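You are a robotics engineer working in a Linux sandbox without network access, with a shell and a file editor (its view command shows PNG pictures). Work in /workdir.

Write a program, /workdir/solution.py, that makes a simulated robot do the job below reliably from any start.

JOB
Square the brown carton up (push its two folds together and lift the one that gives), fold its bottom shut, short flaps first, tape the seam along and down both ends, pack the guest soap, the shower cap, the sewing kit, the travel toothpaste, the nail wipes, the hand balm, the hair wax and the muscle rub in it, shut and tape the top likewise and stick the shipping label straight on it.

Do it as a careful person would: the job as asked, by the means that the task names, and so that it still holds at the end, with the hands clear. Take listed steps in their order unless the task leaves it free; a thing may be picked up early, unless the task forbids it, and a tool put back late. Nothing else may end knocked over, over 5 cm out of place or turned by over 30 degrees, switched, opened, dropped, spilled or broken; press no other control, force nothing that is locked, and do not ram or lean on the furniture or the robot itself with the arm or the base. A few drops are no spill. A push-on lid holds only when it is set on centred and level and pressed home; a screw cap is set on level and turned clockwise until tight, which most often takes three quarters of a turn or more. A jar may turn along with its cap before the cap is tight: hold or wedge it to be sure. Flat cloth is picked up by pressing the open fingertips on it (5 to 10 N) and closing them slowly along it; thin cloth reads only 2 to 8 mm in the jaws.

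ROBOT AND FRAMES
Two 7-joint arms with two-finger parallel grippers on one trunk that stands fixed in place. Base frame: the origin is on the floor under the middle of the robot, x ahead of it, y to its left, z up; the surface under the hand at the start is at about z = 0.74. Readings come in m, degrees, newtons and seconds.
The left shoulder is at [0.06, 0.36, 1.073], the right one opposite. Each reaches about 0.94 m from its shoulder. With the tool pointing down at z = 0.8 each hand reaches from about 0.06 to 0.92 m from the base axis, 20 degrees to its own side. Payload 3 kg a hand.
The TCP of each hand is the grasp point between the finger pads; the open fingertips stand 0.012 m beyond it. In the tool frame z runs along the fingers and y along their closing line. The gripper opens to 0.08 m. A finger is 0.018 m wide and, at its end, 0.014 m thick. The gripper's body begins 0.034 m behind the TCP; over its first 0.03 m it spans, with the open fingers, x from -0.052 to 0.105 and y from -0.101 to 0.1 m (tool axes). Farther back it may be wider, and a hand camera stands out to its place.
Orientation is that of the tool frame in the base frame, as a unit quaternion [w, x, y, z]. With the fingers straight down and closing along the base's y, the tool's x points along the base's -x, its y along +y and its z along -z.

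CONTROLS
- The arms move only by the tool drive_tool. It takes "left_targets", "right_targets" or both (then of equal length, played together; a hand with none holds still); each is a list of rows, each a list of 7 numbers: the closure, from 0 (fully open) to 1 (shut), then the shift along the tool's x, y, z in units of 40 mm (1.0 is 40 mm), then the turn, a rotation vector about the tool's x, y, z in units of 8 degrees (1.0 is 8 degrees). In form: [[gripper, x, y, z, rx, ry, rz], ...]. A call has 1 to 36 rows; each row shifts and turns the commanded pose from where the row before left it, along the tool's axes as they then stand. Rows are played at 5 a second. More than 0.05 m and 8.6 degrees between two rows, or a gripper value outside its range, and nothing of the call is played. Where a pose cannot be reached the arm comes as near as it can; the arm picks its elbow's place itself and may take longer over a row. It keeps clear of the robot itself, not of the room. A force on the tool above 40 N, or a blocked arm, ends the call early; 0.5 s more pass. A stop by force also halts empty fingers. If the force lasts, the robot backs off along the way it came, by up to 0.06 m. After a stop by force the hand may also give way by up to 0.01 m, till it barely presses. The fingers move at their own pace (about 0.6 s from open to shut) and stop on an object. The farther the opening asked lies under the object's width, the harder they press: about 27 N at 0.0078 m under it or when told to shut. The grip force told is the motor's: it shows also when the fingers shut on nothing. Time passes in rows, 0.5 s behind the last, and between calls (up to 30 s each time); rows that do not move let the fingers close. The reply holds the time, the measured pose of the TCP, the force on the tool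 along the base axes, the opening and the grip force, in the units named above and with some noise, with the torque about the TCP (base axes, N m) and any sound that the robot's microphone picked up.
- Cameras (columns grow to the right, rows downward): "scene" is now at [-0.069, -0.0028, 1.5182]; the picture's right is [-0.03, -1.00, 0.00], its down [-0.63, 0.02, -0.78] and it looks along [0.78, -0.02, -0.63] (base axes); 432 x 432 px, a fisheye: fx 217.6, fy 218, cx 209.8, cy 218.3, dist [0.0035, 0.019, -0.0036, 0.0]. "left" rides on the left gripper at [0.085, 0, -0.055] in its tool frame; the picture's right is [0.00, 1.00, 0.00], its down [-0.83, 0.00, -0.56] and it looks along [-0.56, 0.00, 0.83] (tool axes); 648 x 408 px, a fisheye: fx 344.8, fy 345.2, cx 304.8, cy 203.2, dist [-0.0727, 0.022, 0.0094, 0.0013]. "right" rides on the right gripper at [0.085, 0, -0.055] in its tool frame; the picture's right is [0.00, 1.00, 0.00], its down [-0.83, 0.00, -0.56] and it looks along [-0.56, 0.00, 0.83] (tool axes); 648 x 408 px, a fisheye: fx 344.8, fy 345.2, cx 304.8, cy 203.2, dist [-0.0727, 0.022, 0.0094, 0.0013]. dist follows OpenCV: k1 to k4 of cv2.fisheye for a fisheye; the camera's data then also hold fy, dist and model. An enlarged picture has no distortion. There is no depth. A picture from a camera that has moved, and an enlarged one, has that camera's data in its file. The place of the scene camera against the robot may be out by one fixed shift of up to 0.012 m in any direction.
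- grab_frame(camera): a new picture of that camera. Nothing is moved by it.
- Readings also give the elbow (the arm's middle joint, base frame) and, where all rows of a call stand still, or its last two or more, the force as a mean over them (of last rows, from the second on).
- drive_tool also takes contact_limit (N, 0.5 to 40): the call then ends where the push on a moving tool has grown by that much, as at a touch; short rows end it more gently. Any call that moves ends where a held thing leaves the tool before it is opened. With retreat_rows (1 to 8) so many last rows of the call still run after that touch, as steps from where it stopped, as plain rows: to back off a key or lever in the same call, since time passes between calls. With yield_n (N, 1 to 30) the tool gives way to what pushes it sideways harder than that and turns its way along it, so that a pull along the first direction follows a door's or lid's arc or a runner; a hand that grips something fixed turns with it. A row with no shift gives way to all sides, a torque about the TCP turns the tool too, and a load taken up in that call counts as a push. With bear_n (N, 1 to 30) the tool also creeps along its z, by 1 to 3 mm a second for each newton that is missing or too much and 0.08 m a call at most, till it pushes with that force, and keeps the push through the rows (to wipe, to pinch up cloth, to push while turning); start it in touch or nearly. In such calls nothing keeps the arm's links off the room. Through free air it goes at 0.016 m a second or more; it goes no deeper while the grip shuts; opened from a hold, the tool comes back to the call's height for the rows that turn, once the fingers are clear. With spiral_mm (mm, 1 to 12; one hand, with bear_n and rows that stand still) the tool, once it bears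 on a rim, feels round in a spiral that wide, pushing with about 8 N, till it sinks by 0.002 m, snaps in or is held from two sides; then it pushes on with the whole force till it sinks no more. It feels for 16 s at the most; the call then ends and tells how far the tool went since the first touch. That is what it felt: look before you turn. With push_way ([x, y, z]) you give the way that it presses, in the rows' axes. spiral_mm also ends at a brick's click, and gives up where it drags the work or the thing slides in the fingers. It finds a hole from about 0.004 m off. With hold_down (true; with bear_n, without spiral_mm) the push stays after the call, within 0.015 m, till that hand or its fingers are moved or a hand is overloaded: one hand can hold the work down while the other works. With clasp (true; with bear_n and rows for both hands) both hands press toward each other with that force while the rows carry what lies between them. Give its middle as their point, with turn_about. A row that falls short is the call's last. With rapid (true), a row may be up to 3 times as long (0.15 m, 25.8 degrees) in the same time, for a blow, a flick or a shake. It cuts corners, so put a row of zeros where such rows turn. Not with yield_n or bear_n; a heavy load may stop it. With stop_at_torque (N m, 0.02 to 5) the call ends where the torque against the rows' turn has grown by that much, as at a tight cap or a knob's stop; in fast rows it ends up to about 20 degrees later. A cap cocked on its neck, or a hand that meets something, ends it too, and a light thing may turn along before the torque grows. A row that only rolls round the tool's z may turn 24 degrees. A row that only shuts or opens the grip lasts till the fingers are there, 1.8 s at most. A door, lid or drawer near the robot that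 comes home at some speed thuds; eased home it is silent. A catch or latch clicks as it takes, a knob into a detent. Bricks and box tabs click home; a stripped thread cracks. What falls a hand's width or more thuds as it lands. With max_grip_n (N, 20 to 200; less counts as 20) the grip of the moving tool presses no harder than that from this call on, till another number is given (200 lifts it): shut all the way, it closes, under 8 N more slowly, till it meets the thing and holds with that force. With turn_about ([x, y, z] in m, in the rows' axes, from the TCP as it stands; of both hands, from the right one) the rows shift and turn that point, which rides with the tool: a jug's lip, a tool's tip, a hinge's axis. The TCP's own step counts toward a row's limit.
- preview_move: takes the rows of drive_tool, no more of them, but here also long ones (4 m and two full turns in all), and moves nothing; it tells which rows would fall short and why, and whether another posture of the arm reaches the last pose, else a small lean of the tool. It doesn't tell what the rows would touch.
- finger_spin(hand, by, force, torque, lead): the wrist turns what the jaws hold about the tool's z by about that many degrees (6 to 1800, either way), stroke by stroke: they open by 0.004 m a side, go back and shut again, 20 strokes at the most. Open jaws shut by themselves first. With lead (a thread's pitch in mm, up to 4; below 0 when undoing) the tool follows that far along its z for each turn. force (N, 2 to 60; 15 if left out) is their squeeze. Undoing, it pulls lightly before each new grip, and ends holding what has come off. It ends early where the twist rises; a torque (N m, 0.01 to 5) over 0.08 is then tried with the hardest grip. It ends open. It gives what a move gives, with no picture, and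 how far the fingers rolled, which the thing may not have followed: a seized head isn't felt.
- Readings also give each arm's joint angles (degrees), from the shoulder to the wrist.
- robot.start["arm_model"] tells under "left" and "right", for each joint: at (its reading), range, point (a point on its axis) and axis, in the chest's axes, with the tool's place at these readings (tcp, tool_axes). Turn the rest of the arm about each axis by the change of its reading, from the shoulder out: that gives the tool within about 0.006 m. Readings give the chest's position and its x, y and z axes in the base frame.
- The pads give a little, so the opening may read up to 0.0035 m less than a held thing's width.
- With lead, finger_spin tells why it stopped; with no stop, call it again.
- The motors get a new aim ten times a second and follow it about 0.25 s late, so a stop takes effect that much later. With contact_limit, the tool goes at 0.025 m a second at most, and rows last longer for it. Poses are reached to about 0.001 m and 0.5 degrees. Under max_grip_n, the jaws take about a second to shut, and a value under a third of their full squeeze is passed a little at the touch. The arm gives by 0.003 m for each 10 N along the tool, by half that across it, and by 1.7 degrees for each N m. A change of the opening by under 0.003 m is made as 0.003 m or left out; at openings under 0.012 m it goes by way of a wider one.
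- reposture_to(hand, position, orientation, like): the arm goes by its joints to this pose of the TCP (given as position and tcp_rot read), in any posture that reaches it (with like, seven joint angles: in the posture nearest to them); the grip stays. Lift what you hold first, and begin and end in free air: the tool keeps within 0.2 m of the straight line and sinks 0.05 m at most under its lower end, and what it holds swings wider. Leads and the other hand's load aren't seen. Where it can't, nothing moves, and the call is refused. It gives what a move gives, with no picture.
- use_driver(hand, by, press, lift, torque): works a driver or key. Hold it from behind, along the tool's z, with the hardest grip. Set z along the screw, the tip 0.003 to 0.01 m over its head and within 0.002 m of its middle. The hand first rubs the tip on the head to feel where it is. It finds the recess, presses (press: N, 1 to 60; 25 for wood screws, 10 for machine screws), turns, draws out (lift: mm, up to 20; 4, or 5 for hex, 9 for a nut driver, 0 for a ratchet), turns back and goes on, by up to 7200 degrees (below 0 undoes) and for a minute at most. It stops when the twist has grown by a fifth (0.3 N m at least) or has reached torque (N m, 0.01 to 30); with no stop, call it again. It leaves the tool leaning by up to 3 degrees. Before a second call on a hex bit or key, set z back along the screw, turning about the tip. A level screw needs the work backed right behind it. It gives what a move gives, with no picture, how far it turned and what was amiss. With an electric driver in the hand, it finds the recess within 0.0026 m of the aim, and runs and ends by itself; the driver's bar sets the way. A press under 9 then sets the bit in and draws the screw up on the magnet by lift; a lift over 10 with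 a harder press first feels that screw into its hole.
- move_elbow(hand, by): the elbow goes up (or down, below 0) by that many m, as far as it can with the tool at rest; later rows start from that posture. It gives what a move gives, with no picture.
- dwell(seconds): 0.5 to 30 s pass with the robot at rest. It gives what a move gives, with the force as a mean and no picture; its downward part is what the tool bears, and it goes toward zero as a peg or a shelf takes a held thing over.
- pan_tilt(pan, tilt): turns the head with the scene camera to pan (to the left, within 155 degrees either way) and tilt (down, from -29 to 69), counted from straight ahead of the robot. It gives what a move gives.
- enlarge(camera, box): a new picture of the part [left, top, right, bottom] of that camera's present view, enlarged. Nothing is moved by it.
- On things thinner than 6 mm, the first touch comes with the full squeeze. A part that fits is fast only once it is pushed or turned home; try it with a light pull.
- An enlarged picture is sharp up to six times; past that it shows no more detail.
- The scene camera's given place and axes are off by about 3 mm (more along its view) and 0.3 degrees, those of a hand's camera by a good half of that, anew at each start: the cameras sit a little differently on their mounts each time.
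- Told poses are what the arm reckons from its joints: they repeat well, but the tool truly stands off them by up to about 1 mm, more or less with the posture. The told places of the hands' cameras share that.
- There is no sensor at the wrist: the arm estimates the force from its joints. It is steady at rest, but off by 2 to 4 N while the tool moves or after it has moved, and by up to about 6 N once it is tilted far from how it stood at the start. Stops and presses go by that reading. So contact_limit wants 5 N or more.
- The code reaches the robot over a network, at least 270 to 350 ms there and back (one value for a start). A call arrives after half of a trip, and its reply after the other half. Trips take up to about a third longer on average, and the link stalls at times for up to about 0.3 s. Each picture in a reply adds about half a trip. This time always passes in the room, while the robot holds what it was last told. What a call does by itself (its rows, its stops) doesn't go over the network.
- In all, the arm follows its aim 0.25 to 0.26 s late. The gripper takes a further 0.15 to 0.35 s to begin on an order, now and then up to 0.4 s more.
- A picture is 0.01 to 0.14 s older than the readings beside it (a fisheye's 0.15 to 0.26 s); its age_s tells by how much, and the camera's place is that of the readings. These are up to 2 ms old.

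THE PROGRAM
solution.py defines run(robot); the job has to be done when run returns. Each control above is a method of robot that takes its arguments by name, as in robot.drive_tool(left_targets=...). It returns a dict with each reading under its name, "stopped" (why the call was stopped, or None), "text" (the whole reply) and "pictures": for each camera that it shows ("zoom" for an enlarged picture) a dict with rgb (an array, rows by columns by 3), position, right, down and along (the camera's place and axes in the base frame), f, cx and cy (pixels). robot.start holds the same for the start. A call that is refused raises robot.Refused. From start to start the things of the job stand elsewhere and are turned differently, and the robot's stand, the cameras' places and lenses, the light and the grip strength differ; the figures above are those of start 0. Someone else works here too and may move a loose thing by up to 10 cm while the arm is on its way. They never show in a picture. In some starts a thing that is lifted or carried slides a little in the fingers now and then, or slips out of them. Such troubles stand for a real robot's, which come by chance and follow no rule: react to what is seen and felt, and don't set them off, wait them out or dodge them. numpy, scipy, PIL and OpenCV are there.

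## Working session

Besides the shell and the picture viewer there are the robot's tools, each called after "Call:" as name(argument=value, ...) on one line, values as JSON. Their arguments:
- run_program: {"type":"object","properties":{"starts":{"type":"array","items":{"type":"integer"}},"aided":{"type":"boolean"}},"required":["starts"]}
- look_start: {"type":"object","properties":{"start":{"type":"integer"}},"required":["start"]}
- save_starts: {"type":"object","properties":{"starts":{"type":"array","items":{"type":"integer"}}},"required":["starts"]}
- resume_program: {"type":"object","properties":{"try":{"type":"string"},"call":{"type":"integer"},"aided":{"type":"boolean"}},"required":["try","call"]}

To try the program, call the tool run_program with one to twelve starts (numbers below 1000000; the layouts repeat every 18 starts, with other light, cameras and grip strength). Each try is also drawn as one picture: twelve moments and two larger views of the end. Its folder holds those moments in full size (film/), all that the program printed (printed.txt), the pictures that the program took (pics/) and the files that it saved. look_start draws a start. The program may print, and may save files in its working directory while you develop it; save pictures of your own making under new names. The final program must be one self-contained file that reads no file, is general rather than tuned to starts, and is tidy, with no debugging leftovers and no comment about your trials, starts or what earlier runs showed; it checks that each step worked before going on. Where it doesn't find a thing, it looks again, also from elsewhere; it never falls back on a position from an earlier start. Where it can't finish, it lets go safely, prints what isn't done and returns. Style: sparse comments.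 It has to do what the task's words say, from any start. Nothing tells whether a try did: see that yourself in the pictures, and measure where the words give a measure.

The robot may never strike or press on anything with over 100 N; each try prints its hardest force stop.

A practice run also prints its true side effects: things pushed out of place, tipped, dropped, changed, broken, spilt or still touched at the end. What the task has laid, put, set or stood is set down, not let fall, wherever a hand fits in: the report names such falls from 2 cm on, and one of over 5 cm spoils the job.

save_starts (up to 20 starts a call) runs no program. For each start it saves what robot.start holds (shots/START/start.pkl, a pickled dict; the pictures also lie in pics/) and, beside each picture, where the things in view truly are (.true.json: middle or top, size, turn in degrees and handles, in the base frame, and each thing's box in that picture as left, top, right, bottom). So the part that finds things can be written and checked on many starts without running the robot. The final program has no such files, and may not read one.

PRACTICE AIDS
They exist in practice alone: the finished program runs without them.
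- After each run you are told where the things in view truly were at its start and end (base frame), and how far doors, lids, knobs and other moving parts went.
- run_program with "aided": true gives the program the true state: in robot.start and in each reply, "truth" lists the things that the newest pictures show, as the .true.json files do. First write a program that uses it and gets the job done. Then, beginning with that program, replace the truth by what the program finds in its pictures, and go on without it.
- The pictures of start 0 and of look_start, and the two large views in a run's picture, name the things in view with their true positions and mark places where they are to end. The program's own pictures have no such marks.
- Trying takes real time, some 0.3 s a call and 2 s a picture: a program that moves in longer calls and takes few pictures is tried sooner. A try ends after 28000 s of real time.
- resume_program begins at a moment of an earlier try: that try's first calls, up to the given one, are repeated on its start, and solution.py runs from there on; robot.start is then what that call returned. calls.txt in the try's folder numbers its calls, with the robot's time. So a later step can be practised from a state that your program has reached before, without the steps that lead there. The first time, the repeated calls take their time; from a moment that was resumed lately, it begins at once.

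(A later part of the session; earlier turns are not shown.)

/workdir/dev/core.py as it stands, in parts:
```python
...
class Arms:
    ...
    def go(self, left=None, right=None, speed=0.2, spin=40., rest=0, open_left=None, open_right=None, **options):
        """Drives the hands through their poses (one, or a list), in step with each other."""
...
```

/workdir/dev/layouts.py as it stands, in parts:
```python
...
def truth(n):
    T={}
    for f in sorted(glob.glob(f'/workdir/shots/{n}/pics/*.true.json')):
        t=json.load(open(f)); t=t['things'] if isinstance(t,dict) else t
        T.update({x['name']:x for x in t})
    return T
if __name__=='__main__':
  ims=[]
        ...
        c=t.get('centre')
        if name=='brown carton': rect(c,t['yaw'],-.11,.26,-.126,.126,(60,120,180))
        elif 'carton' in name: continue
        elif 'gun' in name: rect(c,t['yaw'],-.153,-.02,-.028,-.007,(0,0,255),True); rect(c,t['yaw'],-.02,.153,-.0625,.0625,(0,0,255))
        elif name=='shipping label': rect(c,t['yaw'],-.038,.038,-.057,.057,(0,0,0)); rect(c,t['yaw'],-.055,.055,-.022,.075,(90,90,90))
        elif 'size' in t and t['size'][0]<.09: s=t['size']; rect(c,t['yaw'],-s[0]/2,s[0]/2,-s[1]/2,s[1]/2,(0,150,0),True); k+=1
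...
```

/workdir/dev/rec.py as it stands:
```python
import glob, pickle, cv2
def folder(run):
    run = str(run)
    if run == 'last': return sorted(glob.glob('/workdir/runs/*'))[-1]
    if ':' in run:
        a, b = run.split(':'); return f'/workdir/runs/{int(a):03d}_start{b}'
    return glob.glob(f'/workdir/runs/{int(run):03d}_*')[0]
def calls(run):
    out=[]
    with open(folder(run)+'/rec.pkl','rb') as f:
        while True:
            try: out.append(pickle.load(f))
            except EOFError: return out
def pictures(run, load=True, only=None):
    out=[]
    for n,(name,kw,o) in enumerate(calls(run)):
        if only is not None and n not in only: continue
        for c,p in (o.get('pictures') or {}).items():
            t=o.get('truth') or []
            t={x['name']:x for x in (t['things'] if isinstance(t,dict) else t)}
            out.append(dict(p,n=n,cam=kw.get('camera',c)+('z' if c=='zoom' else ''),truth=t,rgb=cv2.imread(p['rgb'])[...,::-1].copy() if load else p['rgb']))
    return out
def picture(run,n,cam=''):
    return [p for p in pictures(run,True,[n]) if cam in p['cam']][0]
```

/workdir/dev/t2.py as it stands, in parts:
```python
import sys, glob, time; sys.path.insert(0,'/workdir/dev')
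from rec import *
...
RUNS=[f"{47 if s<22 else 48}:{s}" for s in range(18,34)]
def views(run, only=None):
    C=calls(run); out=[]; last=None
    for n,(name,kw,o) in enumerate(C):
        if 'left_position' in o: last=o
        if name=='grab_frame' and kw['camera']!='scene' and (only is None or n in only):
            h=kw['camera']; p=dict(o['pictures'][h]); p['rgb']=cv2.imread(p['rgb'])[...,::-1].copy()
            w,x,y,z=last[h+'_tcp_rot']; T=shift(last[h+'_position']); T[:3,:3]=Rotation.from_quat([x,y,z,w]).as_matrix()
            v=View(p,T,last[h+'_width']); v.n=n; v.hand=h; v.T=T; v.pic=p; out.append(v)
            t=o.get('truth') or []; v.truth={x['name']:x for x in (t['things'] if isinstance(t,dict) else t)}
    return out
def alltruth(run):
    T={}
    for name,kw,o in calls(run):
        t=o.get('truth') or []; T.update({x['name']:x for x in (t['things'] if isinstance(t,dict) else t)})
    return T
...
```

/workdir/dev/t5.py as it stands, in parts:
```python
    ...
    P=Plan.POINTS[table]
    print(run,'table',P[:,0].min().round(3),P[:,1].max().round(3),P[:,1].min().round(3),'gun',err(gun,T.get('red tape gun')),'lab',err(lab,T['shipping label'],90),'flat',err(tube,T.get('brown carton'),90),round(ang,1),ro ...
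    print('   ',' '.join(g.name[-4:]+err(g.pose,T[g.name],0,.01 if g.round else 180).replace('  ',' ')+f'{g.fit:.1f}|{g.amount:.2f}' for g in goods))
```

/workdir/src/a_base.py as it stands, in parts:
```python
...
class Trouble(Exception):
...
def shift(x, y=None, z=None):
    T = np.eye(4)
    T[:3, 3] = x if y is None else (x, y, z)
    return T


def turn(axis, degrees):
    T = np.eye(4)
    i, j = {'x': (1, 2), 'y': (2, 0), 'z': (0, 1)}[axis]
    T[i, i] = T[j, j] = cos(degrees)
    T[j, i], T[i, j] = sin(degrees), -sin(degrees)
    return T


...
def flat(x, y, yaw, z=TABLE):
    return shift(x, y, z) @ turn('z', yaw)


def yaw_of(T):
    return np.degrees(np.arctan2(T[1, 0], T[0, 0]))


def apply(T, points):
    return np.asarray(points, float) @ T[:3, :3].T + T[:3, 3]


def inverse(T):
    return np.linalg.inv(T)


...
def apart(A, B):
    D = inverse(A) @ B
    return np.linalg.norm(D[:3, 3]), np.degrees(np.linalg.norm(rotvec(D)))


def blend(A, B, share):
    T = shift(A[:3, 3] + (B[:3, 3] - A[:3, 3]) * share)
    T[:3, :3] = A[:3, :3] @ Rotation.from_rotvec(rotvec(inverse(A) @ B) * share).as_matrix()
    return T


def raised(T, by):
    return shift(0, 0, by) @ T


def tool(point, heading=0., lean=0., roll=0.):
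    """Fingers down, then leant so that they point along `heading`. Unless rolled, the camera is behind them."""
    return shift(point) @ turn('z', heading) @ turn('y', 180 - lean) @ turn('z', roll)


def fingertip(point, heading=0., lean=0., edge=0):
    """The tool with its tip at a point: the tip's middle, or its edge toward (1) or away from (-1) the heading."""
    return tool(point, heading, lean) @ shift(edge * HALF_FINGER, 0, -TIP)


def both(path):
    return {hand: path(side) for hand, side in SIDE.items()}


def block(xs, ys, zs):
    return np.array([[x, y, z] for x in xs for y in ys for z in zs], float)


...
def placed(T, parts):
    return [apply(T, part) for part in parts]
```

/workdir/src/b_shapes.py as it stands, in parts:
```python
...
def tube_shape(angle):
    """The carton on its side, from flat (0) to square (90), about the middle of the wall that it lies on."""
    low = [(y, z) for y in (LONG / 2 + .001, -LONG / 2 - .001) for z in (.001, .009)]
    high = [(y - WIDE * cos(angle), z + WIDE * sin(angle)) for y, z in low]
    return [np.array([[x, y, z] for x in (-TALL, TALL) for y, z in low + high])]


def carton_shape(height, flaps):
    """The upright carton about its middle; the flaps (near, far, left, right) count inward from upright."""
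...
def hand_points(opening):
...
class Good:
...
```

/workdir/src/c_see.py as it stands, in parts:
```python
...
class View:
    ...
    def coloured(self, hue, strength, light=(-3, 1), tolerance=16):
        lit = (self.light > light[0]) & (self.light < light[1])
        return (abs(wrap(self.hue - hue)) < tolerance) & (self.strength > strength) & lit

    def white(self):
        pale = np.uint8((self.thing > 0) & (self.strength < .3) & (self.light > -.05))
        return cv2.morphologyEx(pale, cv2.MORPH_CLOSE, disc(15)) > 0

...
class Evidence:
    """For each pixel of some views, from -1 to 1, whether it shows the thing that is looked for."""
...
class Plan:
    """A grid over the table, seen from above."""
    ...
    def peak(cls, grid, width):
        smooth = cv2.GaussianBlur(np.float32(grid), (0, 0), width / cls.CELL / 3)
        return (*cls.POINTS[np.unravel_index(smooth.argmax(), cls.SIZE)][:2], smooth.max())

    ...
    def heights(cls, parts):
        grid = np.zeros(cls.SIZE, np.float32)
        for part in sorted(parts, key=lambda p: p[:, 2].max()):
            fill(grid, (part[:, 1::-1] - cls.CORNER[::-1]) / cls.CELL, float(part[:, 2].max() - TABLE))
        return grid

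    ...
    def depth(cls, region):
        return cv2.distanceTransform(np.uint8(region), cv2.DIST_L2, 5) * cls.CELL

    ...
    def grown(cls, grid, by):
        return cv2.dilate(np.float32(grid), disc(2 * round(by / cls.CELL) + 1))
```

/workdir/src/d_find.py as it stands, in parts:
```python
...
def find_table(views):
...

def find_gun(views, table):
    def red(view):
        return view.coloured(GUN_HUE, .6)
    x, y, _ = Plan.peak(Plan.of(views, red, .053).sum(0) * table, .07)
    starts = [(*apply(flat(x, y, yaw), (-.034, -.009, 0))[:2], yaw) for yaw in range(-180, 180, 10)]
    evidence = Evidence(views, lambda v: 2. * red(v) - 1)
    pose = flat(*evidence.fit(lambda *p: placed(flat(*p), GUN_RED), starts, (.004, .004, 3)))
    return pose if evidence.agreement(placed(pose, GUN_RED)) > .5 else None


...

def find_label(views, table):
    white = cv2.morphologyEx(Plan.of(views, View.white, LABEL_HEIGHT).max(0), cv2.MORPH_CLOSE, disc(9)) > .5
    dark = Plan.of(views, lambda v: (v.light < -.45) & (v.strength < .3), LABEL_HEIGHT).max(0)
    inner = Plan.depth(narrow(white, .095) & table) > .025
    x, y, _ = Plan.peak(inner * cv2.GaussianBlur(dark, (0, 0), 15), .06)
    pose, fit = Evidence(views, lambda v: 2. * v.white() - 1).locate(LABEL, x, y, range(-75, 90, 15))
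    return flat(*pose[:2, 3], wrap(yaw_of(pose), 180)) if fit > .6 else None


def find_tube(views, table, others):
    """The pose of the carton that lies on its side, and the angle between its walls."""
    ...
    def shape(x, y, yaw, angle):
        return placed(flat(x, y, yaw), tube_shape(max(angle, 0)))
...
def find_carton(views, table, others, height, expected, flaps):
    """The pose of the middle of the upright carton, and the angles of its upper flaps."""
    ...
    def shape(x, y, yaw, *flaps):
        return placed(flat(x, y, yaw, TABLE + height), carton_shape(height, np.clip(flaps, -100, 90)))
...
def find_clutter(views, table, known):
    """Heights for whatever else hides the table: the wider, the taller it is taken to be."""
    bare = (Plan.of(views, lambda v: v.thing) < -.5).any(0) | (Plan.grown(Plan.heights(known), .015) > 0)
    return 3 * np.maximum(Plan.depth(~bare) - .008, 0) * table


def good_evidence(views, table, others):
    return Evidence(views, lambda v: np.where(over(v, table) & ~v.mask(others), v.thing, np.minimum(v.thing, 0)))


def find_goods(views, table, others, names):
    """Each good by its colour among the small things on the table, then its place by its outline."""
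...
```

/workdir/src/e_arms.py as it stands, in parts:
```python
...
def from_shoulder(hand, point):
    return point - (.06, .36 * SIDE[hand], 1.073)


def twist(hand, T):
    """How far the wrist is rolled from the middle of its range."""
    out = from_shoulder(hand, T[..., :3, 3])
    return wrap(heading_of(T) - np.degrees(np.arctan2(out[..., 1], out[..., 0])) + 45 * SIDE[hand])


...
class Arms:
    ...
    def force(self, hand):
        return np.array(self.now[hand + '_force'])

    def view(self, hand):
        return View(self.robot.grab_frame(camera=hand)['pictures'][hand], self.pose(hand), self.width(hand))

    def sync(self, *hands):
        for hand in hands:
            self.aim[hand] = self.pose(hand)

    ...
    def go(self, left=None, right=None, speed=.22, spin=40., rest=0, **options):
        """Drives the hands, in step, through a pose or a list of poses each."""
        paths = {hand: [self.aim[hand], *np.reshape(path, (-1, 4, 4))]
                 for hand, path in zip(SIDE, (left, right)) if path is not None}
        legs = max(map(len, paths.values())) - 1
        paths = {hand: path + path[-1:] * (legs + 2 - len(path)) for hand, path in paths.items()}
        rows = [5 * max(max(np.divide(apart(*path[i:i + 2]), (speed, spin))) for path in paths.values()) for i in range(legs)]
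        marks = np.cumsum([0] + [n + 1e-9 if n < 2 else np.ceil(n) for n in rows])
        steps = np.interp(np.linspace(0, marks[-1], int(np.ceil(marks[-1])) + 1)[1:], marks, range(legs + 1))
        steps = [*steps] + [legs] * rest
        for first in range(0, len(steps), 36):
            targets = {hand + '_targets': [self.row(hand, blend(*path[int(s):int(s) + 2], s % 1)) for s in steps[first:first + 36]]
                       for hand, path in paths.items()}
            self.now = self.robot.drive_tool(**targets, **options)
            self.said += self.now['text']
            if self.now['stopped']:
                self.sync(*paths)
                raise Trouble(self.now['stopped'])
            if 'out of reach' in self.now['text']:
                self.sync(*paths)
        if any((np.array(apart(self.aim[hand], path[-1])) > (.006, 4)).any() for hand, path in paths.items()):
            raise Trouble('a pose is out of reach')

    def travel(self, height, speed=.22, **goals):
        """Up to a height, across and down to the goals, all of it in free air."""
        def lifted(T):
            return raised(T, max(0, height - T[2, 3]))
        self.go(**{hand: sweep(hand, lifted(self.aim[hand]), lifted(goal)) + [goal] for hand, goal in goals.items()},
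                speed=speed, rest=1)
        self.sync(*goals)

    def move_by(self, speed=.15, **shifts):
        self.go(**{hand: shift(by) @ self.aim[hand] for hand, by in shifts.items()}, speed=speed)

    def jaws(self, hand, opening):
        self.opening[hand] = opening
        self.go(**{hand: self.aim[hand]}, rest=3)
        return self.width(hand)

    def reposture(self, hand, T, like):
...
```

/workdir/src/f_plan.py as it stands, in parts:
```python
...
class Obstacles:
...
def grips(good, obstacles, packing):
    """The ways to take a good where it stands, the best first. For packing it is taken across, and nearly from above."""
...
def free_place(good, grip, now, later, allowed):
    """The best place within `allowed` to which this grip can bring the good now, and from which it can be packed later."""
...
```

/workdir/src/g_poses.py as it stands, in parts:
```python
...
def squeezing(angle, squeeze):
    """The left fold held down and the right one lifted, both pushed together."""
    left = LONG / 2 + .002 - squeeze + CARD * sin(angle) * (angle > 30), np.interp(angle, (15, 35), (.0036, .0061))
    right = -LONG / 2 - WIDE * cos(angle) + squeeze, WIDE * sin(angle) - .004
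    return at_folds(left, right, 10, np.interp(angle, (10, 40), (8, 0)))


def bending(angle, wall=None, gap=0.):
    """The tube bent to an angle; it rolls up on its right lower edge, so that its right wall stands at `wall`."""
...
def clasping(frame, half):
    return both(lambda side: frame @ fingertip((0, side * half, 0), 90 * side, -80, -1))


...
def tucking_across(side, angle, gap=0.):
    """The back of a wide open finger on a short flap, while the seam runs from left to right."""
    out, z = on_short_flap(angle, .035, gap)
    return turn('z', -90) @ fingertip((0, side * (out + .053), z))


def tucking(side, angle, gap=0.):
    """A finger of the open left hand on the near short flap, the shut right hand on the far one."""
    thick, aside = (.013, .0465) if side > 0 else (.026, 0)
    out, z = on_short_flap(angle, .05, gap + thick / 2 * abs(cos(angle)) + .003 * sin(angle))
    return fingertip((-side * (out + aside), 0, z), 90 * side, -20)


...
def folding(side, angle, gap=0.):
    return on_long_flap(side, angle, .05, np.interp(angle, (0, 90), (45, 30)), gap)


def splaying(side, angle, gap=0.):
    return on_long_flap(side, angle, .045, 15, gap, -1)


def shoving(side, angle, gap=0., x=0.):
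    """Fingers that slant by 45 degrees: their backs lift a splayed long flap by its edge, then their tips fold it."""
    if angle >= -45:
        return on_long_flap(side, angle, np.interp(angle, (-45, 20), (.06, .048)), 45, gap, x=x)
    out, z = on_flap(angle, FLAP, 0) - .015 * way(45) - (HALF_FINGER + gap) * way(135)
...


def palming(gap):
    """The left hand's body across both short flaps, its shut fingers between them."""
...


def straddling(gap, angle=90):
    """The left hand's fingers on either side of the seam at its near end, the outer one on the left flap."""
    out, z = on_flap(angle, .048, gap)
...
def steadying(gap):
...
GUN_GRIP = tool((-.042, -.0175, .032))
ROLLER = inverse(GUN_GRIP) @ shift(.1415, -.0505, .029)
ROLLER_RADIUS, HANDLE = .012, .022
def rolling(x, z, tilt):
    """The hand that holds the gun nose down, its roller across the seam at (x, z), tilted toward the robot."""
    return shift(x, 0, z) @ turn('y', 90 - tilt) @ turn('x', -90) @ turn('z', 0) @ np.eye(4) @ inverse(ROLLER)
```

```bash
cd /workdir; sed -i "s/ @ turn('x', -90) @ turn('z', 0) @ np.eye(4) @ inverse(ROLLER)/ @ turn('x', 90) @ inverse(ROLLER)/" src/g_poses.py
cat > src/h_job.py <<'E'


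# ---------------------------------------------------------------- the job

def within(frame, poses):
    return {hand: frame @ np.array(path) for hand, path in poses.items()}


def through(poses):
    return {hand: [pair[hand] for pair in poses] for hand in SIDE}


def require(condition, trouble):
    if not condition:
        raise Trouble(trouble)


class Job:
    def __init__(self, robot):
        self.arms = Arms(robot)
        self.table = self.clutter = self.spot = self.gun = self.label = None
        self.tube, self.angle = None, 0
        self.carton, self.height, self.flaps = None, TALL, np.zeros(4)
        self.goods, self.unpacked = [], list(GOODS)

    # ------------------------------------------------------------ looking

    def fixtures(self):
        return [part for pose, shape in ((self.gun, GUN), (self.label, FEEDER)) if pose is not None for part in placed(pose, shape)]

    def loose(self, but=None):
        return [part for good in self.goods if good is not but for part in good.shape()]

    def card(self):
        if self.carton is None:
            return placed(self.tube, tube_shape(self.angle if self.angle > 6 else 0))
        return placed(self.carton, carton_shape(self.height, self.flaps))

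    def overviews(self):
        """Pictures of the whole table, each time from elsewhere."""
        for x, aside in ((.66, 0), (.6, -.08), (.64, .07)):
            views = []
            self.arms.opening.update(left=.08, right=.08)
            for y in ((.33, -.18), (.08, -.48)):
                self.arms.travel(1.05, **{hand: tool((x, y[i] + aside, 1.11), 0, -12) for i, hand in enumerate(SIDE)})
                views += [self.arms.view(hand) for hand in SIDE]
            yield views

    def survey(self):
        for views in self.overviews():
            self.table = find_table(views)
            self.gun, self.label = find_gun(views, self.table), find_label(views, self.table)
            tube = find_tube(views, self.table, self.fixtures())
            if tube and self.gun is not None and self.label is not None:
                self.tube, self.angle = tube
                if self.see_goods(views):
                    break
        else:
            raise Trouble('not all things of the job were found')
        self.clutter = find_clutter(views, self.table, self.fixtures() + self.card() + self.loose())
        x = max(.645, Plan.POINTS[self.table][:, 0].min() + .1)
        self.spot = flat(x, max(0, self.gun[1, 3] + .34), -400 * (x - .645))

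    def see_goods(self, views):
        self.goods = find_goods(views, self.table, self.fixtures() + self.card(), self.unpacked)
        return len(self.goods) == len(self.unpacked)

    def look_for_goods(self):
        require(any(self.see_goods(views) for views in self.overviews()), 'one of the goods is lost')

    def close_views(self):
        """Pictures of the carton's place from the front corners, each time from elsewhere."""
        x, y = self.spot[:2, 3]
        height = 1.12 if self.height > TOP else 1.05
        for back, aside in ((.13, .22), (.17, .16), (.08, .27)):
            self.arms.opening.update(left=0, right=0)
            self.arms.travel(height - .06, **both(lambda side: tool((x - back, y + side * aside, height))))
            yield [self.arms.view(hand) for hand in SIDE]

    def look_at_tube(self):
        for views in self.close_views():
            if found := find_tube(views, self.table, self.fixtures() + self.loose()):
                self.tube, self.angle = found
                return
        raise Trouble('the carton does not lie where it should')

    def look_at_carton(self, expected, flaps):
        for views in self.close_views():
            if found := find_carton(views, self.table, self.fixtures() + self.loose(), self.height, expected, flaps):
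                self.carton, self.flaps = found
                return views
        raise Trouble('the carton does not stand as it should')

    # ------------------------------------------------------------ goods

    def obstacles(self, parts):
        return Obstacles(np.maximum(Plan.heights(self.fixtures() + parts), self.clutter))

    def carry_height(self):
        return .88 if self.carton is None else .96

    def flat_spot(self):
        return flat(self.spot[0, 3], self.spot[1, 3] + .036, 0)

    def lane(self):
        """The part of the table that the carton, the hands and the gun need."""
        room = [block((-.3, .16), (-.3, .21), [1]), block((0, .28), (-.3, .07), [1])]
        parts = placed(flat(*self.spot[:2, 3], 0), room)
        if self.carton is None:
            parts += [np.vstack(placed(self.tube, tube_shape(0)) + placed(self.flat_spot(), tube_shape(0)))]
        return Plan.grown(Plan.heights(parts), .01) > 0

    def open_carton(self):
        return placed(raised(self.spot, TOP), carton_shape(TOP, (0, 0, -78, -78)))

    def take(self, good, grip):
        arms, hand = self.arms, grip.hand
        other, = set(SIDE) - {hand}
        arms.opening[hand] = grip.opening
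        arms.travel(self.carry_height(), **{other: tool((.5, .45 * SIDE[other], 1.05))})
        arms.travel(self.carry_height(), **{hand: raised(good.pose @ grip.pose, .06)})
        evidence = good_evidence([arms.view(hand)], self.table, self.fixtures() + self.card() + self.loose(good))
        pose, fit = evidence.locate(good.shape(np.eye(4)), *good.pose[:2, 3], [yaw_of(good.pose)], .004)
        if good.round:
            pose[:3, :3] = good.pose[:3, :3]
        distance, angle = apart(pose, good.pose)
        require(fit > .6 and distance < .012 and angle < 15, f'the {good.name} is not where it was')
        good.pose = pose
        arms.go(**{hand: [raised(pose @ grip.pose, .06), raised(pose @ grip.pose, .03)]}, speed=.08)
        arms.go(**{hand: pose @ grip.pose}, contact_limit=10)
        require(abs(arms.jaws(hand, 0) - grip.width) < .005, f'the {good.name} is not well gripped')

    def release(self, good, grip, slack):
        width = self.arms.width(grip.hand)
        require(width > .015, f'the {good.name} slipped out')
        self.arms.jaws(grip.hand, min(width + slack, .08))
        self.arms.move_by(**{grip.hand: (0, 0, self.carry_height() - self.arms.aim[grip.hand][2, 3])})

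    def set_aside(self, candidates):
        """Moves one of these goods to a free place."""
        later = self.obstacles(self.open_carton())
        allowed = (Plan.depth(self.table) > .025) & ~self.lane()
        for good in candidates:
            now = self.obstacles(self.card() + self.loose(good))
            plans = [(*free_place(good, grip, now, later, allowed), grip) for grip in grips(good, now, False)[:4]]
            cost, place, grip = min(plans, key=lambda plan: plan[0] + plan[2].cost, default=(np.inf, None, None))
            if cost < np.inf:
                self.take(good, grip)
                self.arms.travel(self.carry_height(), **{grip.hand: raised(place @ grip.pose, .02)})
                self.arms.go(**{grip.hand: raised(place @ grip.pose, .001)}, speed=.03)
                self.release(good, grip, grip.opening - grip.width)
                good.pose = place
                return
        raise Trouble(f'there is no way to move the {candidates[0].name}')

    def make_room(self):
        lane, later = self.lane(), self.obstacles(self.open_carton())
        for _ in range(2 * len(GOODS)):
            blocking = [good for good in self.goods if Plan.at(lane, good.shape()[0]).any() or not grips(good, later, True)]
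            if not blocking:
                return
            self.set_aside(sorted(blocking, key=lambda good: -good.pose[1, 3]))
        raise Trouble('the goods stay in the way')

    def put_in(self, good, grip):
        x, y, behind = BERTHS[good.name]
        heading = 180 if x < 0 else 0
        berth = self.carton @ shift(x, y, LONG_CREASE + CARD - .034) @ turn('z', heading) @ tool((-behind, 0, 0))
        self.take(good, grip)
        self.arms.travel(self.carry_height(), **{grip.hand: raised(berth, self.carry_height() - berth[2, 3])})
        self.arms.go(**{grip.hand: raised(berth, .075)}, speed=.12)
        self.arms.go(**{grip.hand: berth}, contact_limit=12)
        self.release(good, grip, .012)
        self.goods.remove(good)
        self.unpacked.remove(good.name)

    def pack(self):
        for _ in range(2 * len(GOODS)):
            for good in self.goods:
                if ways := grips(good, self.obstacles(self.card() + self.loose(good)), True):
                    self.put_in(good, ways[0])
                    break
            else:
                if not self.goods:
                    return self.look_at_carton(self.carton, self.flaps)
                self.set_aside(self.goods)
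        raise Trouble('the goods cannot be taken')

    # ------------------------------------------------------------ the carton

    def slide_flat(self):
        def pressing(pose, z):
            return within(pose, {'left': fingertip((-.02, .05, z), 0, 15, 1), 'right': fingertip((0, -.2, z), -90)})
        goal = self.flat_spot()
        self.arms.opening.update(left=.04, right=.04)
        self.arms.travel(.9, **pressing(self.tube, .025))
        self.arms.go(**pressing(self.tube, .0055), speed=.03, rest=1)
        aside = flat(self.tube[0, 3], max(self.tube[1, 3], goal[1, 3]), yaw_of(self.tube))
        self.arms.go(**through([pressing(blend(aside, goal, share), .0055) for share in (0, .5, 1)]), speed=.08, spin=15, rest=1)
        self.arms.go(**pressing(goal, .03))

    def bend_open(self):
        arms, tube, start = self.arms, self.tube, self.angle
        arms.opening.update(left=.06, right=.06)
        if start < 12:
            arms.travel(.9, **within(raised(tube, .025), squeezing(2.3, -.006)))
            arms.go(**within(tube, squeezing(2.3, -.006)), speed=.03, rest=1)
            arms.go(**within(tube, squeezing(2.3, .017)), speed=.03, rest=2)
            lifting = [squeezing(*pair) for pair in ((6, .016), (10, .014), (15, .01), (20, .007), (30, .004), (35, .003))]
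            arms.go(**within(tube, through(lifting)), speed=.03, rest=1)
            start = 35
        else:
            arms.travel(1, **within(raised(tube, .03), bending(start, start, .015)))
            arms.go(**within(tube, through([bending(start, start, .015), bending(start, start)])), speed=.05)
        arms.go(**within(tube, through([bending(angle) for angle in np.linspace(start, 137, 21)])), speed=.06, rest=2)
        back = [bending(130), bending(120), bending(110, 90), bending(100, 90), bending(90, 82)]
        arms.go(**within(tube, through(back)), speed=.06)
        arms.move_by(left=(0, .03, .02), right=(0, -.03, .02))

    def square_up(self):
        for _ in range(6):
            distance, angle = apart(self.tube, self.flat_spot())
            if self.angle > 72:
                return
            if self.angle < 12 and (distance > .012 or angle > 4):
                self.slide_flat()
            else:
                self.bend_open()
            self.look_at_tube()
        raise Trouble('the carton does not open')

    def tip_over(self, start, hold, half, end, lift):
        """Clasps the carton, whose middle is at `start`, and tips it forward by a quarter turn to stand at `end`."""
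        def at(share, z, squeeze=.007):
            middle = blend(start, end, share)
            return clasping(raised(middle, z - middle[2, 3]) @ turn('y', 90 * share) @ hold, half - squeeze)
        arms = self.arms
        arms.opening.update(left=.04, right=.04)
        arms.go(**at(0, start[2, 3] + .05, -.045), rest=1)
        arms.sync(*SIDE)
        arms.go(**at(0, start[2, 3], -.012), speed=.1)
        arms.go(**at(0, start[2, 3]), speed=.03, rest=2)
        require(arms.force('left')[1] - arms.force('right')[1] > 10, 'the carton is not between the hands')
        path = (0, start[2, 3] + .03), (.17, lift), (.5, lift + .005), (.8, lift), (1, end[2, 3] + .015)
        arms.go(**through([at(*step) for step in path]), speed=.08, spin=22, rest=1)
        arms.go(**at(1, end[2, 3] + .001), speed=.02, rest=2)
        arms.go(**at(1, end[2, 3] + .001, -.035), speed=.08)

    def stand_up(self):
        middle = self.tube @ shift(0, -(WIDE / 2 + .02) * cos(self.angle), FLANK)
        end = flat(self.spot[0, 3] + .02, self.spot[1, 3], 0, TABLE + TALL)
        self.tip_over(middle, shift(0, 0, .02) @ turn('y', -30), END, end, .9)
        self.arms.move_by(left=(0, .02, .1), right=(0, -.02, .1))
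        self.look_at_carton(end @ turn('z', 90), np.zeros(4))

    def straighten(self):
        """Turns and shifts the carton to its spot by a pinch on a long flap."""
        goal = raised(self.spot, self.height)
        pinch = tool((0, FLANK - CARD / 2, TALL - .015), 180)
        for _ in range(3):
            distance, angle = apart(self.carton, goal)
            if distance < .012 and angle < 4:
                return
            self.arms.opening['left'] = .04
            self.arms.travel(goal[2, 3] + .17, left=raised(self.carton @ pinch, .04))
            self.arms.go(left=self.carton @ pinch, speed=.08)
            self.arms.jaws('left', 0)
            self.arms.go(left=[raised(blend(self.carton, goal, share), .002) @ pinch for share in np.linspace(0, 1, 7)], speed=.1, spin=30)
            self.arms.go(left=goal @ pinch, speed=.02)
            self.arms.jaws('left', .04)
            self.arms.move_by(left=(0, 0, .05))
            self.look_at_carton(goal, self.flaps)
        raise Trouble('the carton cannot be turned')

    def fold_short_bottom(self):
        def tuck(angles, gap=0.):
            return within(self.carton, both(lambda side: [tucking_across(side, angle, gap) for angle in angles]))
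        self.arms.opening.update(left=.08, right=.08)
        self.arms.travel(1.05, **within(raised(self.carton, .04), both(lambda side: tucking_across(side, 0, .025))))
        self.arms.go(**tuck([0], .015))
        self.arms.go(**tuck(np.linspace(0, 150, 13)), speed=.05, rest=2)
        self.arms.go(**tuck(np.linspace(150, 60, 7)), speed=.08)
        self.arms.move_by(left=(0, .03, .09), right=(0, -.03, .09))
        self.look_at_carton(self.carton, (85, 85, 0, 0))
        require(min(self.flaps[:2]) > 45, 'the short bottom flaps are not folded')

    def fold_long_bottom(self):
        def fold(angles, gap=0.):
            return within(self.carton, both(lambda side: [folding(side, angle, gap) for angle in angles]))
        arms = self.arms
        arms.opening.update(left=.06, right=.06)
        arms.travel(1.05, **within(raised(self.carton, .04), both(lambda side: folding(side, 0, .035))))
        arms.go(**fold([0], .012))
        arms.go(**fold(np.linspace(0, 90, 10)), speed=.05, rest=1)
        arms.go(**fold(np.linspace(80, 30, 5)), speed=.08)
        arms.move_by(left=(0, .03, .05), right=(0, -.03, .05))
        self.look_at_carton(self.carton, (90, 90, 45, 45))
        require(min(self.flaps[2:]) > 25, 'the long bottom flaps are not folded')

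    def shut_bottom(self):
        arms = self.arms
        arms.opening['left'] = .07
        arms.travel(1.02, left=self.carton @ straddling(.08))
        arms.go(left=self.carton @ straddling(.035), speed=.08, rest=1)
        for gap, opening, speed in ((.015, .058, .05), (-.003, .05, .03)):
            arms.opening['left'] = opening
            arms.go(left=self.carton @ straddling(gap), speed=speed)
        self.tape()

    def turn_over(self):
        middle = self.carton
        on_end, upright = (flat(*self.spot[:2, 3], 0, TABLE + z) for z in (END, TOP))
        self.tip_over(middle, shift(0, 0, .015) @ turn('y', -55), FLANK, on_end, .92)
        self.tip_over(on_end, shift(-.04, 0, 0) @ turn('y', -90), FLANK, upright, .92)
        self.arms.move_by(left=(0, .04, .1), right=(0, -.04, .1))
        self.height = TOP
        self.look_at_carton(upright, np.zeros(4))
        self.straighten()

    def splay(self):
        def push(angles, gap=0.):
            return within(self.carton, both(lambda side: [splaying(side, angle, gap) for angle in angles]))
        arms = self.arms
        arms.opening.update(left=.06, right=.06)
        arms.travel(.98, **within(raised(self.carton, .06), both(lambda side: splaying(side, 0, .016))))
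        arms.go(**push([0], .016), speed=.1)
        arms.go(**push(np.linspace(0, -145, 13)), speed=.06, rest=2)
        arms.go(**push(np.linspace(-145, -30, 7)), speed=.1)
        arms.move_by(left=(0, 0, .08), right=(0, 0, .08))
        self.look_at_carton(self.carton, (0, 0, -78, -78))
        require(max(self.flaps[2:]) < -60, 'the long top flaps are not spread')

    def fold_short_top(self):
        def tuck(angles, gap=0.):
            return within(self.carton, both(lambda side: [tucking(side, angle, gap) for angle in angles]))
        arms = self.arms
        arms.opening.update(left=.08, right=0)
        arms.travel(.98, **both(lambda side: shift(0, .05 * side, .07) @ self.carton @ tucking(side, 0, .012)))
        arms.go(**within(raised(self.carton, .06), both(lambda side: tucking(side, 0, .012))))
        arms.go(**tuck([0], .012), speed=.1)
        arms.go(**tuck(np.linspace(0, 112, 9)), speed=.06, rest=2)
        arms.go(**tuck(np.linspace(112, 40, 7)), speed=.1)
        arms.move_by(left=(0, 0, .07), right=(0, 0, .07))
        arms.move_by(left=(0, .12, 0), right=(0, -.12, 0))
        self.look_at_carton(self.carton, (55, 55, *self.flaps[2:]))
        require(min(self.flaps[:2]) > 35, 'the short top flaps are not folded')

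    def shut_top(self):
        def shove(side, angles, gap=0.):
            return [carton @ shoving(side, angle, gap, .06 if side < 0 else 0) for angle in angles]
        arms, carton = self.arms, self.carton
        arms.opening.update(left=0, right=.05)
        arms.travel(.98, left=carton @ palming(.12), right=shift(0, -.03, .08) @ shove(-1, [-78], .02)[0])
        arms.go(carton @ palming(.05), shove(-1, [-78], .02), speed=.1)
        arms.go([carton @ palming(.01), carton @ palming(-.005)], speed=.04, rest=1)
        arms.go(right=shove(-1, np.linspace(-78, 62, 13)), speed=.08, rest=1)
        arms.go(carton @ palming(.1), speed=.08)
        arms.opening['left'] = .05
        arms.go(shift(0, .03, .1) @ shove(1, [-78], .02)[0], shove(-1, (70, 80, 88)), speed=.1)
        arms.go(shove(1, [-78], .02), shove(-1, [90], -.002), speed=.1, rest=1)
        arms.go(shove(1, np.linspace(-78, 80, 14)), speed=.08, rest=2)
        arms.go(shove(1, np.linspace(70, -20, 6)) + [shift(0, .02, .05) @ shove(1, [-20])[0]], speed=.1)
        arms.opening['left'] = .058
        arms.travel(0, left=raised(carton @ straddling(.012, 0), .05))
        arms.go(carton @ straddling(.012, 0), speed=.1)
        arms.go([carton @ straddling(0, angle) for angle in np.linspace(0, 80, 7)], speed=.06)
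        arms.go(carton @ straddling(-.003), speed=.03, rest=1)
        arms.move_by(right=(0, -.08, .08))
        self.tape()

    # ------------------------------------------------------------ tape

    def take_gun(self):
        arms = self.arms
        arms.opening['right'] = .055
        for back, height in ((.04, .16), (0, .06)):
            arms.travel(.93, right=raised(self.gun, height) @ shift(-back, 0, 0) @ GUN_GRIP)
            found = find_gun([arms.view('right')], self.table, self.gun)
            require(found is not None, 'the tape gun is not where it was')
            self.gun = found
            break
        arms.travel(0, right=raised(self.gun, .04) @ GUN_GRIP)
        arms.go(right=self.gun @ GUN_GRIP, contact_limit=10)
        require(abs(arms.jaws('right', 0) - HANDLE) < .004, 'the tape gun is not well gripped')

    def put_gun_back(self):
        arms, home = self.arms, self.gun @ GUN_GRIP
        arms.go(right=[shift(0, -.14, .06) @ arms.aim['right'], shift(-.03, 0, .2) @ home, raised(home, .03)], rest=1)
        arms.go(right=raised(home, .001), speed=.03, rest=1)
        arms.jaws('right', .06)
        arms.move_by(right=(0, 0, .15))

    def tape(self):
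        """Tapes from the far end over the seam to the near end; the left hand already holds both long flaps down."""
        arms, r, tail = self.arms, ROLLER_RADIUS, TOP - .065
        error = np.zeros(3)

        def roll(*points, **options):
            arms.go(right=[self.carton @ shift(error) @ rolling(*point) for point in points], **{'speed': .035, **options})

        def bear(point, axis, preload):
            """Moves on until the roller lags behind its aim by the preload."""
            for _ in range(4):
                roll(point, speed=.02, rest=1)
                lag = (inverse(self.carton) @ (arms.pose('right') - arms.aim['right']) @ ROLLER)[axis, 3]
                if abs(preload - lag) < .002:
                    return
                error[axis] -= preload - lag
            raise Trouble('the tape gun does not meet the carton')

        self.take_gun()
        arms.move_by(right=(0, 0, self.carton[2, 3] + .15 - arms.aim['right'][2, 3]), speed=.12)
        above = self.carton @ rolling(END + .025, TOP + .05, 0)
        arms.go(right=[shift(0, -.15, 0) @ above, above], rest=1)
        arms.sync('right')
        roll((END + .025, tail, 0), speed=.1)
        bear((END + r - .007, tail, 0), 0, .007)
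        arms.said = ''
        roll((END + r - .007, TOP + r, 0), (END - .002, TOP + r + .001, 0), (END - .008, TOP + r + .001, 0), speed=.03)
        bear((END - .015, TOP + r - .004, 0), 2, .0035)
        roll((END - .04, TOP + r - .004, 0))
        require('rip' in arms.said, 'the tape did not stick to the far end')
        arms.go([self.carton @ straddling(.02), self.carton @ steadying(.02)])
        arms.go(self.carton @ steadying(-.001), speed=.03)
        for x, tilt in ((0, 5), (.015 - END, 10)):
            roll((x, TOP + r - .004, tilt), speed=.04)
        roll(*[(.015 * (1 - share) - END, TOP + r - .004, 10 + 50 * share) for share in np.linspace(0, 1, 6)], speed=.08, spin=20)
        roll(*[(-END - (r - .002) * sin(angle), TOP + (r - .004) * cos(angle), 60) for angle in (0, 30, 60, 90)], speed=.03)
        roll((.005 - END - r, TOP - .015, 60), (.005 - END - r, tail, 60), speed=.03, rest=1)
        roll((-.005 - END - r, tail, 60), (-.005 - END - r, TOP - .04, 55), (-END - r, TOP - .04, 45), spin=15)
        arms.said = ''
        for deeper in (.002, .004, .006):
            roll((deeper - END - r, TOP - .04, 40), spin=15, rest=2)
            if 'snap' in arms.said:
                break
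        arms.move_by(right=(-.04, 0, .02))
        self.put_gun_back()
        arms.move_by(left=(0, .02, .06))
        self.look_at_carton(self.carton, np.full(4, 90))
        require(min(self.flaps) > 70, 'the tape does not hold the flaps')

    # ------------------------------------------------------------ the label

    def stick_label(self):
        def pinching(back):
            return raised(self.label, LABEL_HEIGHT + .001) @ tool((-.031, 0, 0), 0, 56, 90) @ shift(0, 0, -.0175 - back)

        def laying(slope, x, z):
            return place @ tool((x, 0, z), 0, 90 - slope, 90)

        def pinning(x, y, gap):
            return place @ fingertip((x, y, gap), -90, 45, 1)

        arms = self.arms
        place = self.carton @ shift(0, -.036, TOP)
        arms.opening['right'] = .05
        arms.travel(.98, left=tool((.55, .35, 1)), right=self.label @ tool((-.04, 0, LABEL_HEIGHT + .15), 0, 10))
        found = find_label([arms.view('right')], self.table, self.label)
        require(found is not None, 'the label is not where it was')
        self.label = found
        arms.reposture('right', raised(pinching(.05), .1), [-30, 45, 15, 100, 135, 20, -65])
        arms.go(right=pinching(.04), speed=.1)
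        arms.go(right=pinching(0), speed=.04)
        arms.jaws('right', 0)
        arms.go(right=[self.label @ shift(x, 0, z) @ inverse(self.label) @ pinching(0) for x, z in ((-.01, .02), (-.03, .12))], speed=.05)
        arms.reposture('right', tool((.6, -.25, 1.02), 170), [10, 10, 10, 115, 0, 55, -150])
        arms.reposture('right', laying(35, -.011, .14), [40, 35, -5, 115, -114, 32, -117])
        arms.opening['left'] = .052
        arms.travel(0, left=shift(0, .1, 0) @ pinning(.0725, .028, .05))
        path = (35, -.011, .085), (35, -.014, .072), (42, -.026, .056), (50, -.035, .038), (58, -.038, .022)
        arms.go(right=[laying(*step) for step in path], speed=.04, spin=15)
        arms.go(pinning(.0725, .028, .012), speed=.1)
        arms.go(pinning(.0725, .028, -.002), speed=.03, rest=1)
        arms.jaws('right', .012)
        arms.go(right=[laying(58, x, z) for x, z in ((-.044, .021), (-.056, .021), (-.064, .022), (-.08, .025))], speed=.02)
        arms.go(right=[laying(58, -.1, .08), shift(0, -.2, .06) @ laying(58, -.1, .08)])
        arms.move_by(left=(0, 0, .03))
E
cat > src/z_run.py <<'E'


def run(robot):
    job = Job(robot)
    steps = [job.survey, job.make_room, job.square_up, job.stand_up, job.fold_short_bottom, job.straighten, job.fold_long_bottom,
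             job.shut_bottom, job.turn_over, job.splay, job.pack, job.fold_short_top, job.shut_top, job.stick_label]
    for step in steps:
        step()
E
python3 - <<'E'
p='/workdir/src/d_find.py'; s=open(p).read()
s=s.replace('''def find_gun(views, table):
    def red(view):
        return view.coloured(GUN_HUE, .6)
    x, y, _ = Plan.peak(Plan.of(views, red, .053).sum(0) * table, .07)
    starts = [(*apply(flat(x, y, yaw), (-.034, -.009, 0))[:2], yaw) for yaw in range(-180, 180, 10)]
''','''def find_gun(views, table, expected=None):
    def red(view):
        return view.coloured(GUN_HUE, .6)
    x, y, _ = Plan.peak(Plan.of(views, red, .053).sum(0) * table, .07)
    starts = [(*apply(flat(x, y, yaw), (-.034, -.009, 0))[:2], yaw) for yaw in range(-180, 180, 10)]
    if expected is not None:
        starts.append((*expected[:2, 3], yaw_of(expected)))
''')
s=s.replace("def find_label(views, table):","def find_label(views, table, expected=None):")
s=s.replace('''    pose, fit = Evidence(views, lambda v: 2. * v.white() - 1).locate(LABEL, x, y, range(-75, 90, 15))
''','''    if expected is not None:
        x, y = expected[:2, 3]
    pose, fit = Evidence(views, lambda v: 2. * v.white() - 1).locate(LABEL, x, y, range(-75, 90, 15))
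''')
s=s.replace("if fit > .6 else None","if fit > .35 else None")
open(p,'w').write(s)
E
cat > dev/dry.py <<'E'
# dry run without pictures: exact arms, truth for vision; reports reach, clearances and the swept map
import sys; sys.path.insert(0,'/workdir/dev')
from t2 import *
import layouts, copy
def world(n):
    run=[r for r in RUNS if int(r.split(':')[1])%18==n]
    T=layouts.truth(n)
    if run: T={**alltruth(run[0]),**T}
    if 'brown carton' not in T: T['brown carton']={'centre':[.70,-.11,.742],'yaw':-90}
    if 'red tape gun' not in T: T['red tape gun']={'centre':[.72,-.339,.76],'yaw':3}
    return T
class Fake:
    class Refused(Exception): pass
    def __init__(s):
        s.T={'left':tool((.53,.2,1.07)),'right':tool((.55,-.2,1.07))}; s.w={'left':.08,'right':.08}; s.t=0; s.job=None; s.stage=''; s.n=0
        s.start=s.reply(); s.issues={}; s.swept=np.full(Plan.SIZE,9.,np.float32); s.hold={}
    def reply(s):
        o={'stopped':None,'text':'rip snap'}
        for h in SIDE:
            o[h+'_position']=s.T[h][:3,3].copy(); o[h+'_tcp_rot']=np.roll(Rotation.from_matrix(s.T[h][:3,:3]).as_quat(),1); o[h+'_width']=s.w[h]; o[h+'_force']=[0,15*SIDE[h],0]
        return o
    def flag(s,what,val,worse=min):
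        k=(s.stage,what); s.issues[k]=worse(s.issues.get(k,val),val)
    def check(s,h):
        T=s.T[h]; wrist=from_shoulder(h,T[:3,3]-.2104*T[:3,2]); al=wrist@T[:3,2]; r=np.hypot(al,np.sqrt(wrist@wrist-al**2)-.088)
        if r>.711: s.flag(h+' reach',round(r,3),max)
        if T[2,2]<-.6 and abs(twist(h,T))>150: s.flag(h+' twist',round(abs(twist(h,T))),max)
        P=apply(T,hand_points(s.w[h])); j=s.job
        if s.hold.get(h)=='gun': P=np.vstack([P]+placed(T@inverse(GUN_GRIP),[GUN[0],GUN[2],block((.12,.154),(-.063,-.02),(0,.055))]))
        if s.stage not in('make_room','pack','survey','stick_label'):
            idx=np.clip(np.rint((P[:,:2]-Plan.CORNER)/Plan.CELL),0,np.array(Plan.SIZE)-1).astype(int); np.minimum.at(s.swept,(idx[:,0],idx[:,1]),P[:,2]-TABLE)
        if j.table is None: return
        things={'goods':j.loose(getattr(j,'taking',None)),'table':[]}
        if s.stage!='stick_label' or h=='left': things['feeder']=placed(j.label,FEEDER)
        if not getattr(j,'gunning',False) or h=='left': things['gun']=placed(j.gun,[GUN[0],GUN[2],GUN[3]])
        if s.stage in('make_room','pack') and not getattr(j,'inside',False): things['card']=j.card()
        for k,parts in things.items():
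            key=(k,np.vstack(parts).round(4).tobytes() if parts else 0)
            if key not in s.cache: s.cache[key]=Plan.heights(parts)
            H=Plan.at(s.cache[key],P); m=(H>0)|(k=='table')
            if m.any():
                c=(P[:,2]-TABLE-H)[m].min()
                if c<(.004 if k!='table' else 0): s.flag(h+' '+k,round(c*1e3))
    cache={}
    def drive_tool(s,**k):
        s.n+=1; n=max(len(k.get(h+'_targets',[])) for h in SIDE); s.t+=n/5+.85; assert n<=36
        for i in range(n):
            for h in SIDE:
                if h+'_targets' in k:
                    r=k[h+'_targets'][i]; D=shift(np.array(r[1:4])*.04); D[:3,:3]=Rotation.from_rotvec(np.radians(np.array(r[4:])*8)).as_matrix()
                    d,a=apart(np.eye(4),D)
                    if d>.05 or a>8.6: s.flag('ROW',(round(d,3),round(a,1)),max)
                    s.T[h]=s.T[h]@D; s.w[h]=max(.08*(1-r[0]),s.grip if r[0]==1 else 0); s.check(h)
        return s.reply()
    grip=0
    def reposture_to(s,hand,position,orientation,like):
        s.T[hand]=shift(position); s.T[hand][:3,:3]=Rotation.from_quat(np.roll(orientation,-1)).as_matrix(); s.check(hand); s.t+=6; return s.reply()
def dry(n,jitter=0,verbose=False):
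    W=world(n); rb=Fake(); rng=np.random.default_rng(jitter); moves=[]
    P=lambda t,dy=0: flat(*t['centre'][:2],t['yaw']+dy)
    class J(Job):
        def survey(s):
            next(s.overviews()); front=.568 if n in(9,11) else .52
            X,Y=Plan.POINTS[...,0],Plan.POINTS[...,1]; left=max(.445,max(W[k]['centre'][1] for k in GOODS)+.06)
            s.table=(X>front)&(X<1.12)&(Y<left)&(Y>-.70); s.gun=P(W['red tape gun']); s.label=P(W['shipping label'],90); s.tube=P(W['brown carton'],90)
            s.goods=[Good(k,v[0],v[0][0]==v[0][1],P(W[k])) for k,v in GOODS.items()]
            if jitter:
                for g,p in zip(s.goods,rng.permutation([g.pose for g in s.goods])): g.pose=p@turn('z',rng.uniform(0,360))
            s.clutter=np.float32(3*np.maximum(X-.95,0)*(Y<.08)*(Y>-.2))
            s.choose_spot() if hasattr(s,'choose_spot') else None
            x=max(.645,front+.1); s.spot=s.spot if s.spot is not None else flat(x,max(0,s.gun[1,3]+.34),-400*(x-.645))
        def look_at_tube(s): next(s.close_views()); s.tube,s.angle=s.flat_spot(),(80 if s.bent else 0)
        bent=False
        def bend_open(s): super().bend_open(); s.bent=True
        def look_at_carton(s,e,f): next(s.close_views()); s.carton,s.flaps=e,np.array(f,float)
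        def take(s,g,grip): s.taking=g; rb.grip=grip.width; s.cur=g; moves.append(f"{'P' if s.carton is not None and getattr(s,'packing',0) else 'S'}{grip.hand[0]}:{g.name.split()[-1][:4]}{np.degrees(np.arccos(min(1,-grip.pose[2,2]))):.0f}"); super().take(g,grip); s.inside=getattr(s,'packing',0)
        def put_in(s,g,grip): s.packing=1; super().put_in(g,grip); s.packing=0; s.inside=False
        def release(s,*a): super().release(*a); s.taking=None; rb.grip=0
        def take_gun(s): s.gunning=True; rb.grip=HANDLE; super().take_gun(); rb.hold['right']='gun'
        def put_gun_back(s): rb.hold['right']=None; super().put_gun_back(); s.gunning=False; rb.grip=0
    job=J(rb); rb.job=job; job.arms.view=lambda h:None
    class E:
        def locate(s,parts,x,y,yaws,step): return job.cur.pose.copy(),1
    G=globals(); G['good_evidence']=lambda *a:E(); G['find_gun']=lambda *a:job.gun; G['find_label']=lambda *a:job.label
    pose0=job.arms.pose
    def pose(h):
        T=pose0(h)
        if sys._getframe(1).f_code.co_name=='bear':
            f=sys._getframe(1).f_locals; d=np.zeros(3); d[f['axis']]=f['preload']; T=shift(job.carton[:3,:3]@d)@T
        return T
    job.arms.pose=pose; t0=time.time(); res='ok'
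    for name in STEPS[:2] if jitter else STEPS:
        rb.stage=name; t=rb.t
        try: getattr(job,name)()
        except Trouble as e: res=f'{name}: {e}'; break
        if verbose: print(name,round(rb.t-t))
        if name=='make_room': snapshot=[g.shape()[0] for g in job.goods]; rb.snapshot=snapshot
    if jitter and res=='ok':
        job.carton=raised(job.spot,TOP); job.height=TOP; job.flaps=np.array([0,0,-78,-78]); rb.stage='pack'
        try: job.pack()
        except Trouble as e: res=f'pack: {e}'
    print(n,res,f't={rb.t:.0f} calls={rb.n} cpu={time.time()-t0:.0f}',' '.join(moves),{' '.join(k):(float(v) if np.isscalar(v) else v) for k,v in rb.issues.items()})
    return rb
STEPS='survey make_room square_up stand_up fold_short_bottom straighten fold_long_bottom shut_bottom turn_over splay pack fold_short_top shut_top stick_label'.split()
if __name__=='__main__':
    for a in sys.argv[1:]:
        rb=dry(*map(int,a.split(':')),verbose=len(sys.argv)==2)
E
cd dev; python3 dry.py 17
```

```text
survey 4Traceback (most recent call last):
  File "/workdir/dev/dry.py", line 107, in <module>
    rb=dry(*map(int,a.split(':')),verbose=len(sys.argv)==2)
  File "/workdir/dev/dry.py", line 94, in dry
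    try: getattr(job,name)()
         ~~~~~~~~~~~~~~~~~^^
  File "/workdir/src/h_job.py", line 162, in make_room
    self.set_aside(sorted(blocking, key=lambda good: -good.pose[1, 3]))
    ~~~~~~~~~~~~~~^^^^^^^^^^^^^^^^^^^^^^^^^^^^^^^^^^^^^^^^^^^^^^^^^^^^^
  File "/workdir/src/h_job.py", line 148, in set_aside
    self.take(good, grip)
    ~~~~~~~~~^^^^^^^^^^^^
  File "/workdir/dev/dry.py", line 76, in take
    def take(s,g,grip): s.taking=g; rb.grip=grip.width; s.cur=g; moves.append(f"{'P' if s.carton is not None and getattr(s,'packing',0) else 'S'}{grip.hand[0]}:{g.name.split()[-1][:4]}{np.degrees(np.arccos(min(1,-grip.pose[2,2]))):.0f}"); super().take(g,grip); s.inside=getattr(s,'packing',0)
                                                                                                                                                                                                                                               ~~~~~~~~~~~~^^^^^^^^
  File "/workdir/src/h_job.py", line 122, in take
    evidence = good_evidence([arms.view(hand)], self.table, self.fixtures() + self.card() + self.loose(good))
  File "/workdir/src/d_find.py", line 94, in good_evidence
    return Evidence(views, lambda v: np.where(over(v, table) & ~v.mask(others), v.thing, np.minimum(v.thing, 0)))
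  File "/workdir/src/c_see.py", line 84, in __init__
    self.layers = [np.float32(layer(view) * view.weight) for view in views]
                              ~~~~~^^^^^^
  File "/workdir/src/d_find.py", line 94, in <lambda>
    return Evidence(views, lambda v: np.where(over(v, table) & ~v.mask(others), v.thing, np.minimum(v.thing, 0)))
                                              ~~~~^^^^^^^^^^
  File "/workdir/src/d_find.py", line 18, in over
    x, y = np.meshgrid(np.arange(view.WIDTH) - view.WIDTH / 2, np.arange(view.HEIGHT) - view.HEIGHT / 2)
                                 ^^^^^^^^^^
AttributeError: 'NoneType' object has no attribute 'WIDTH'
```

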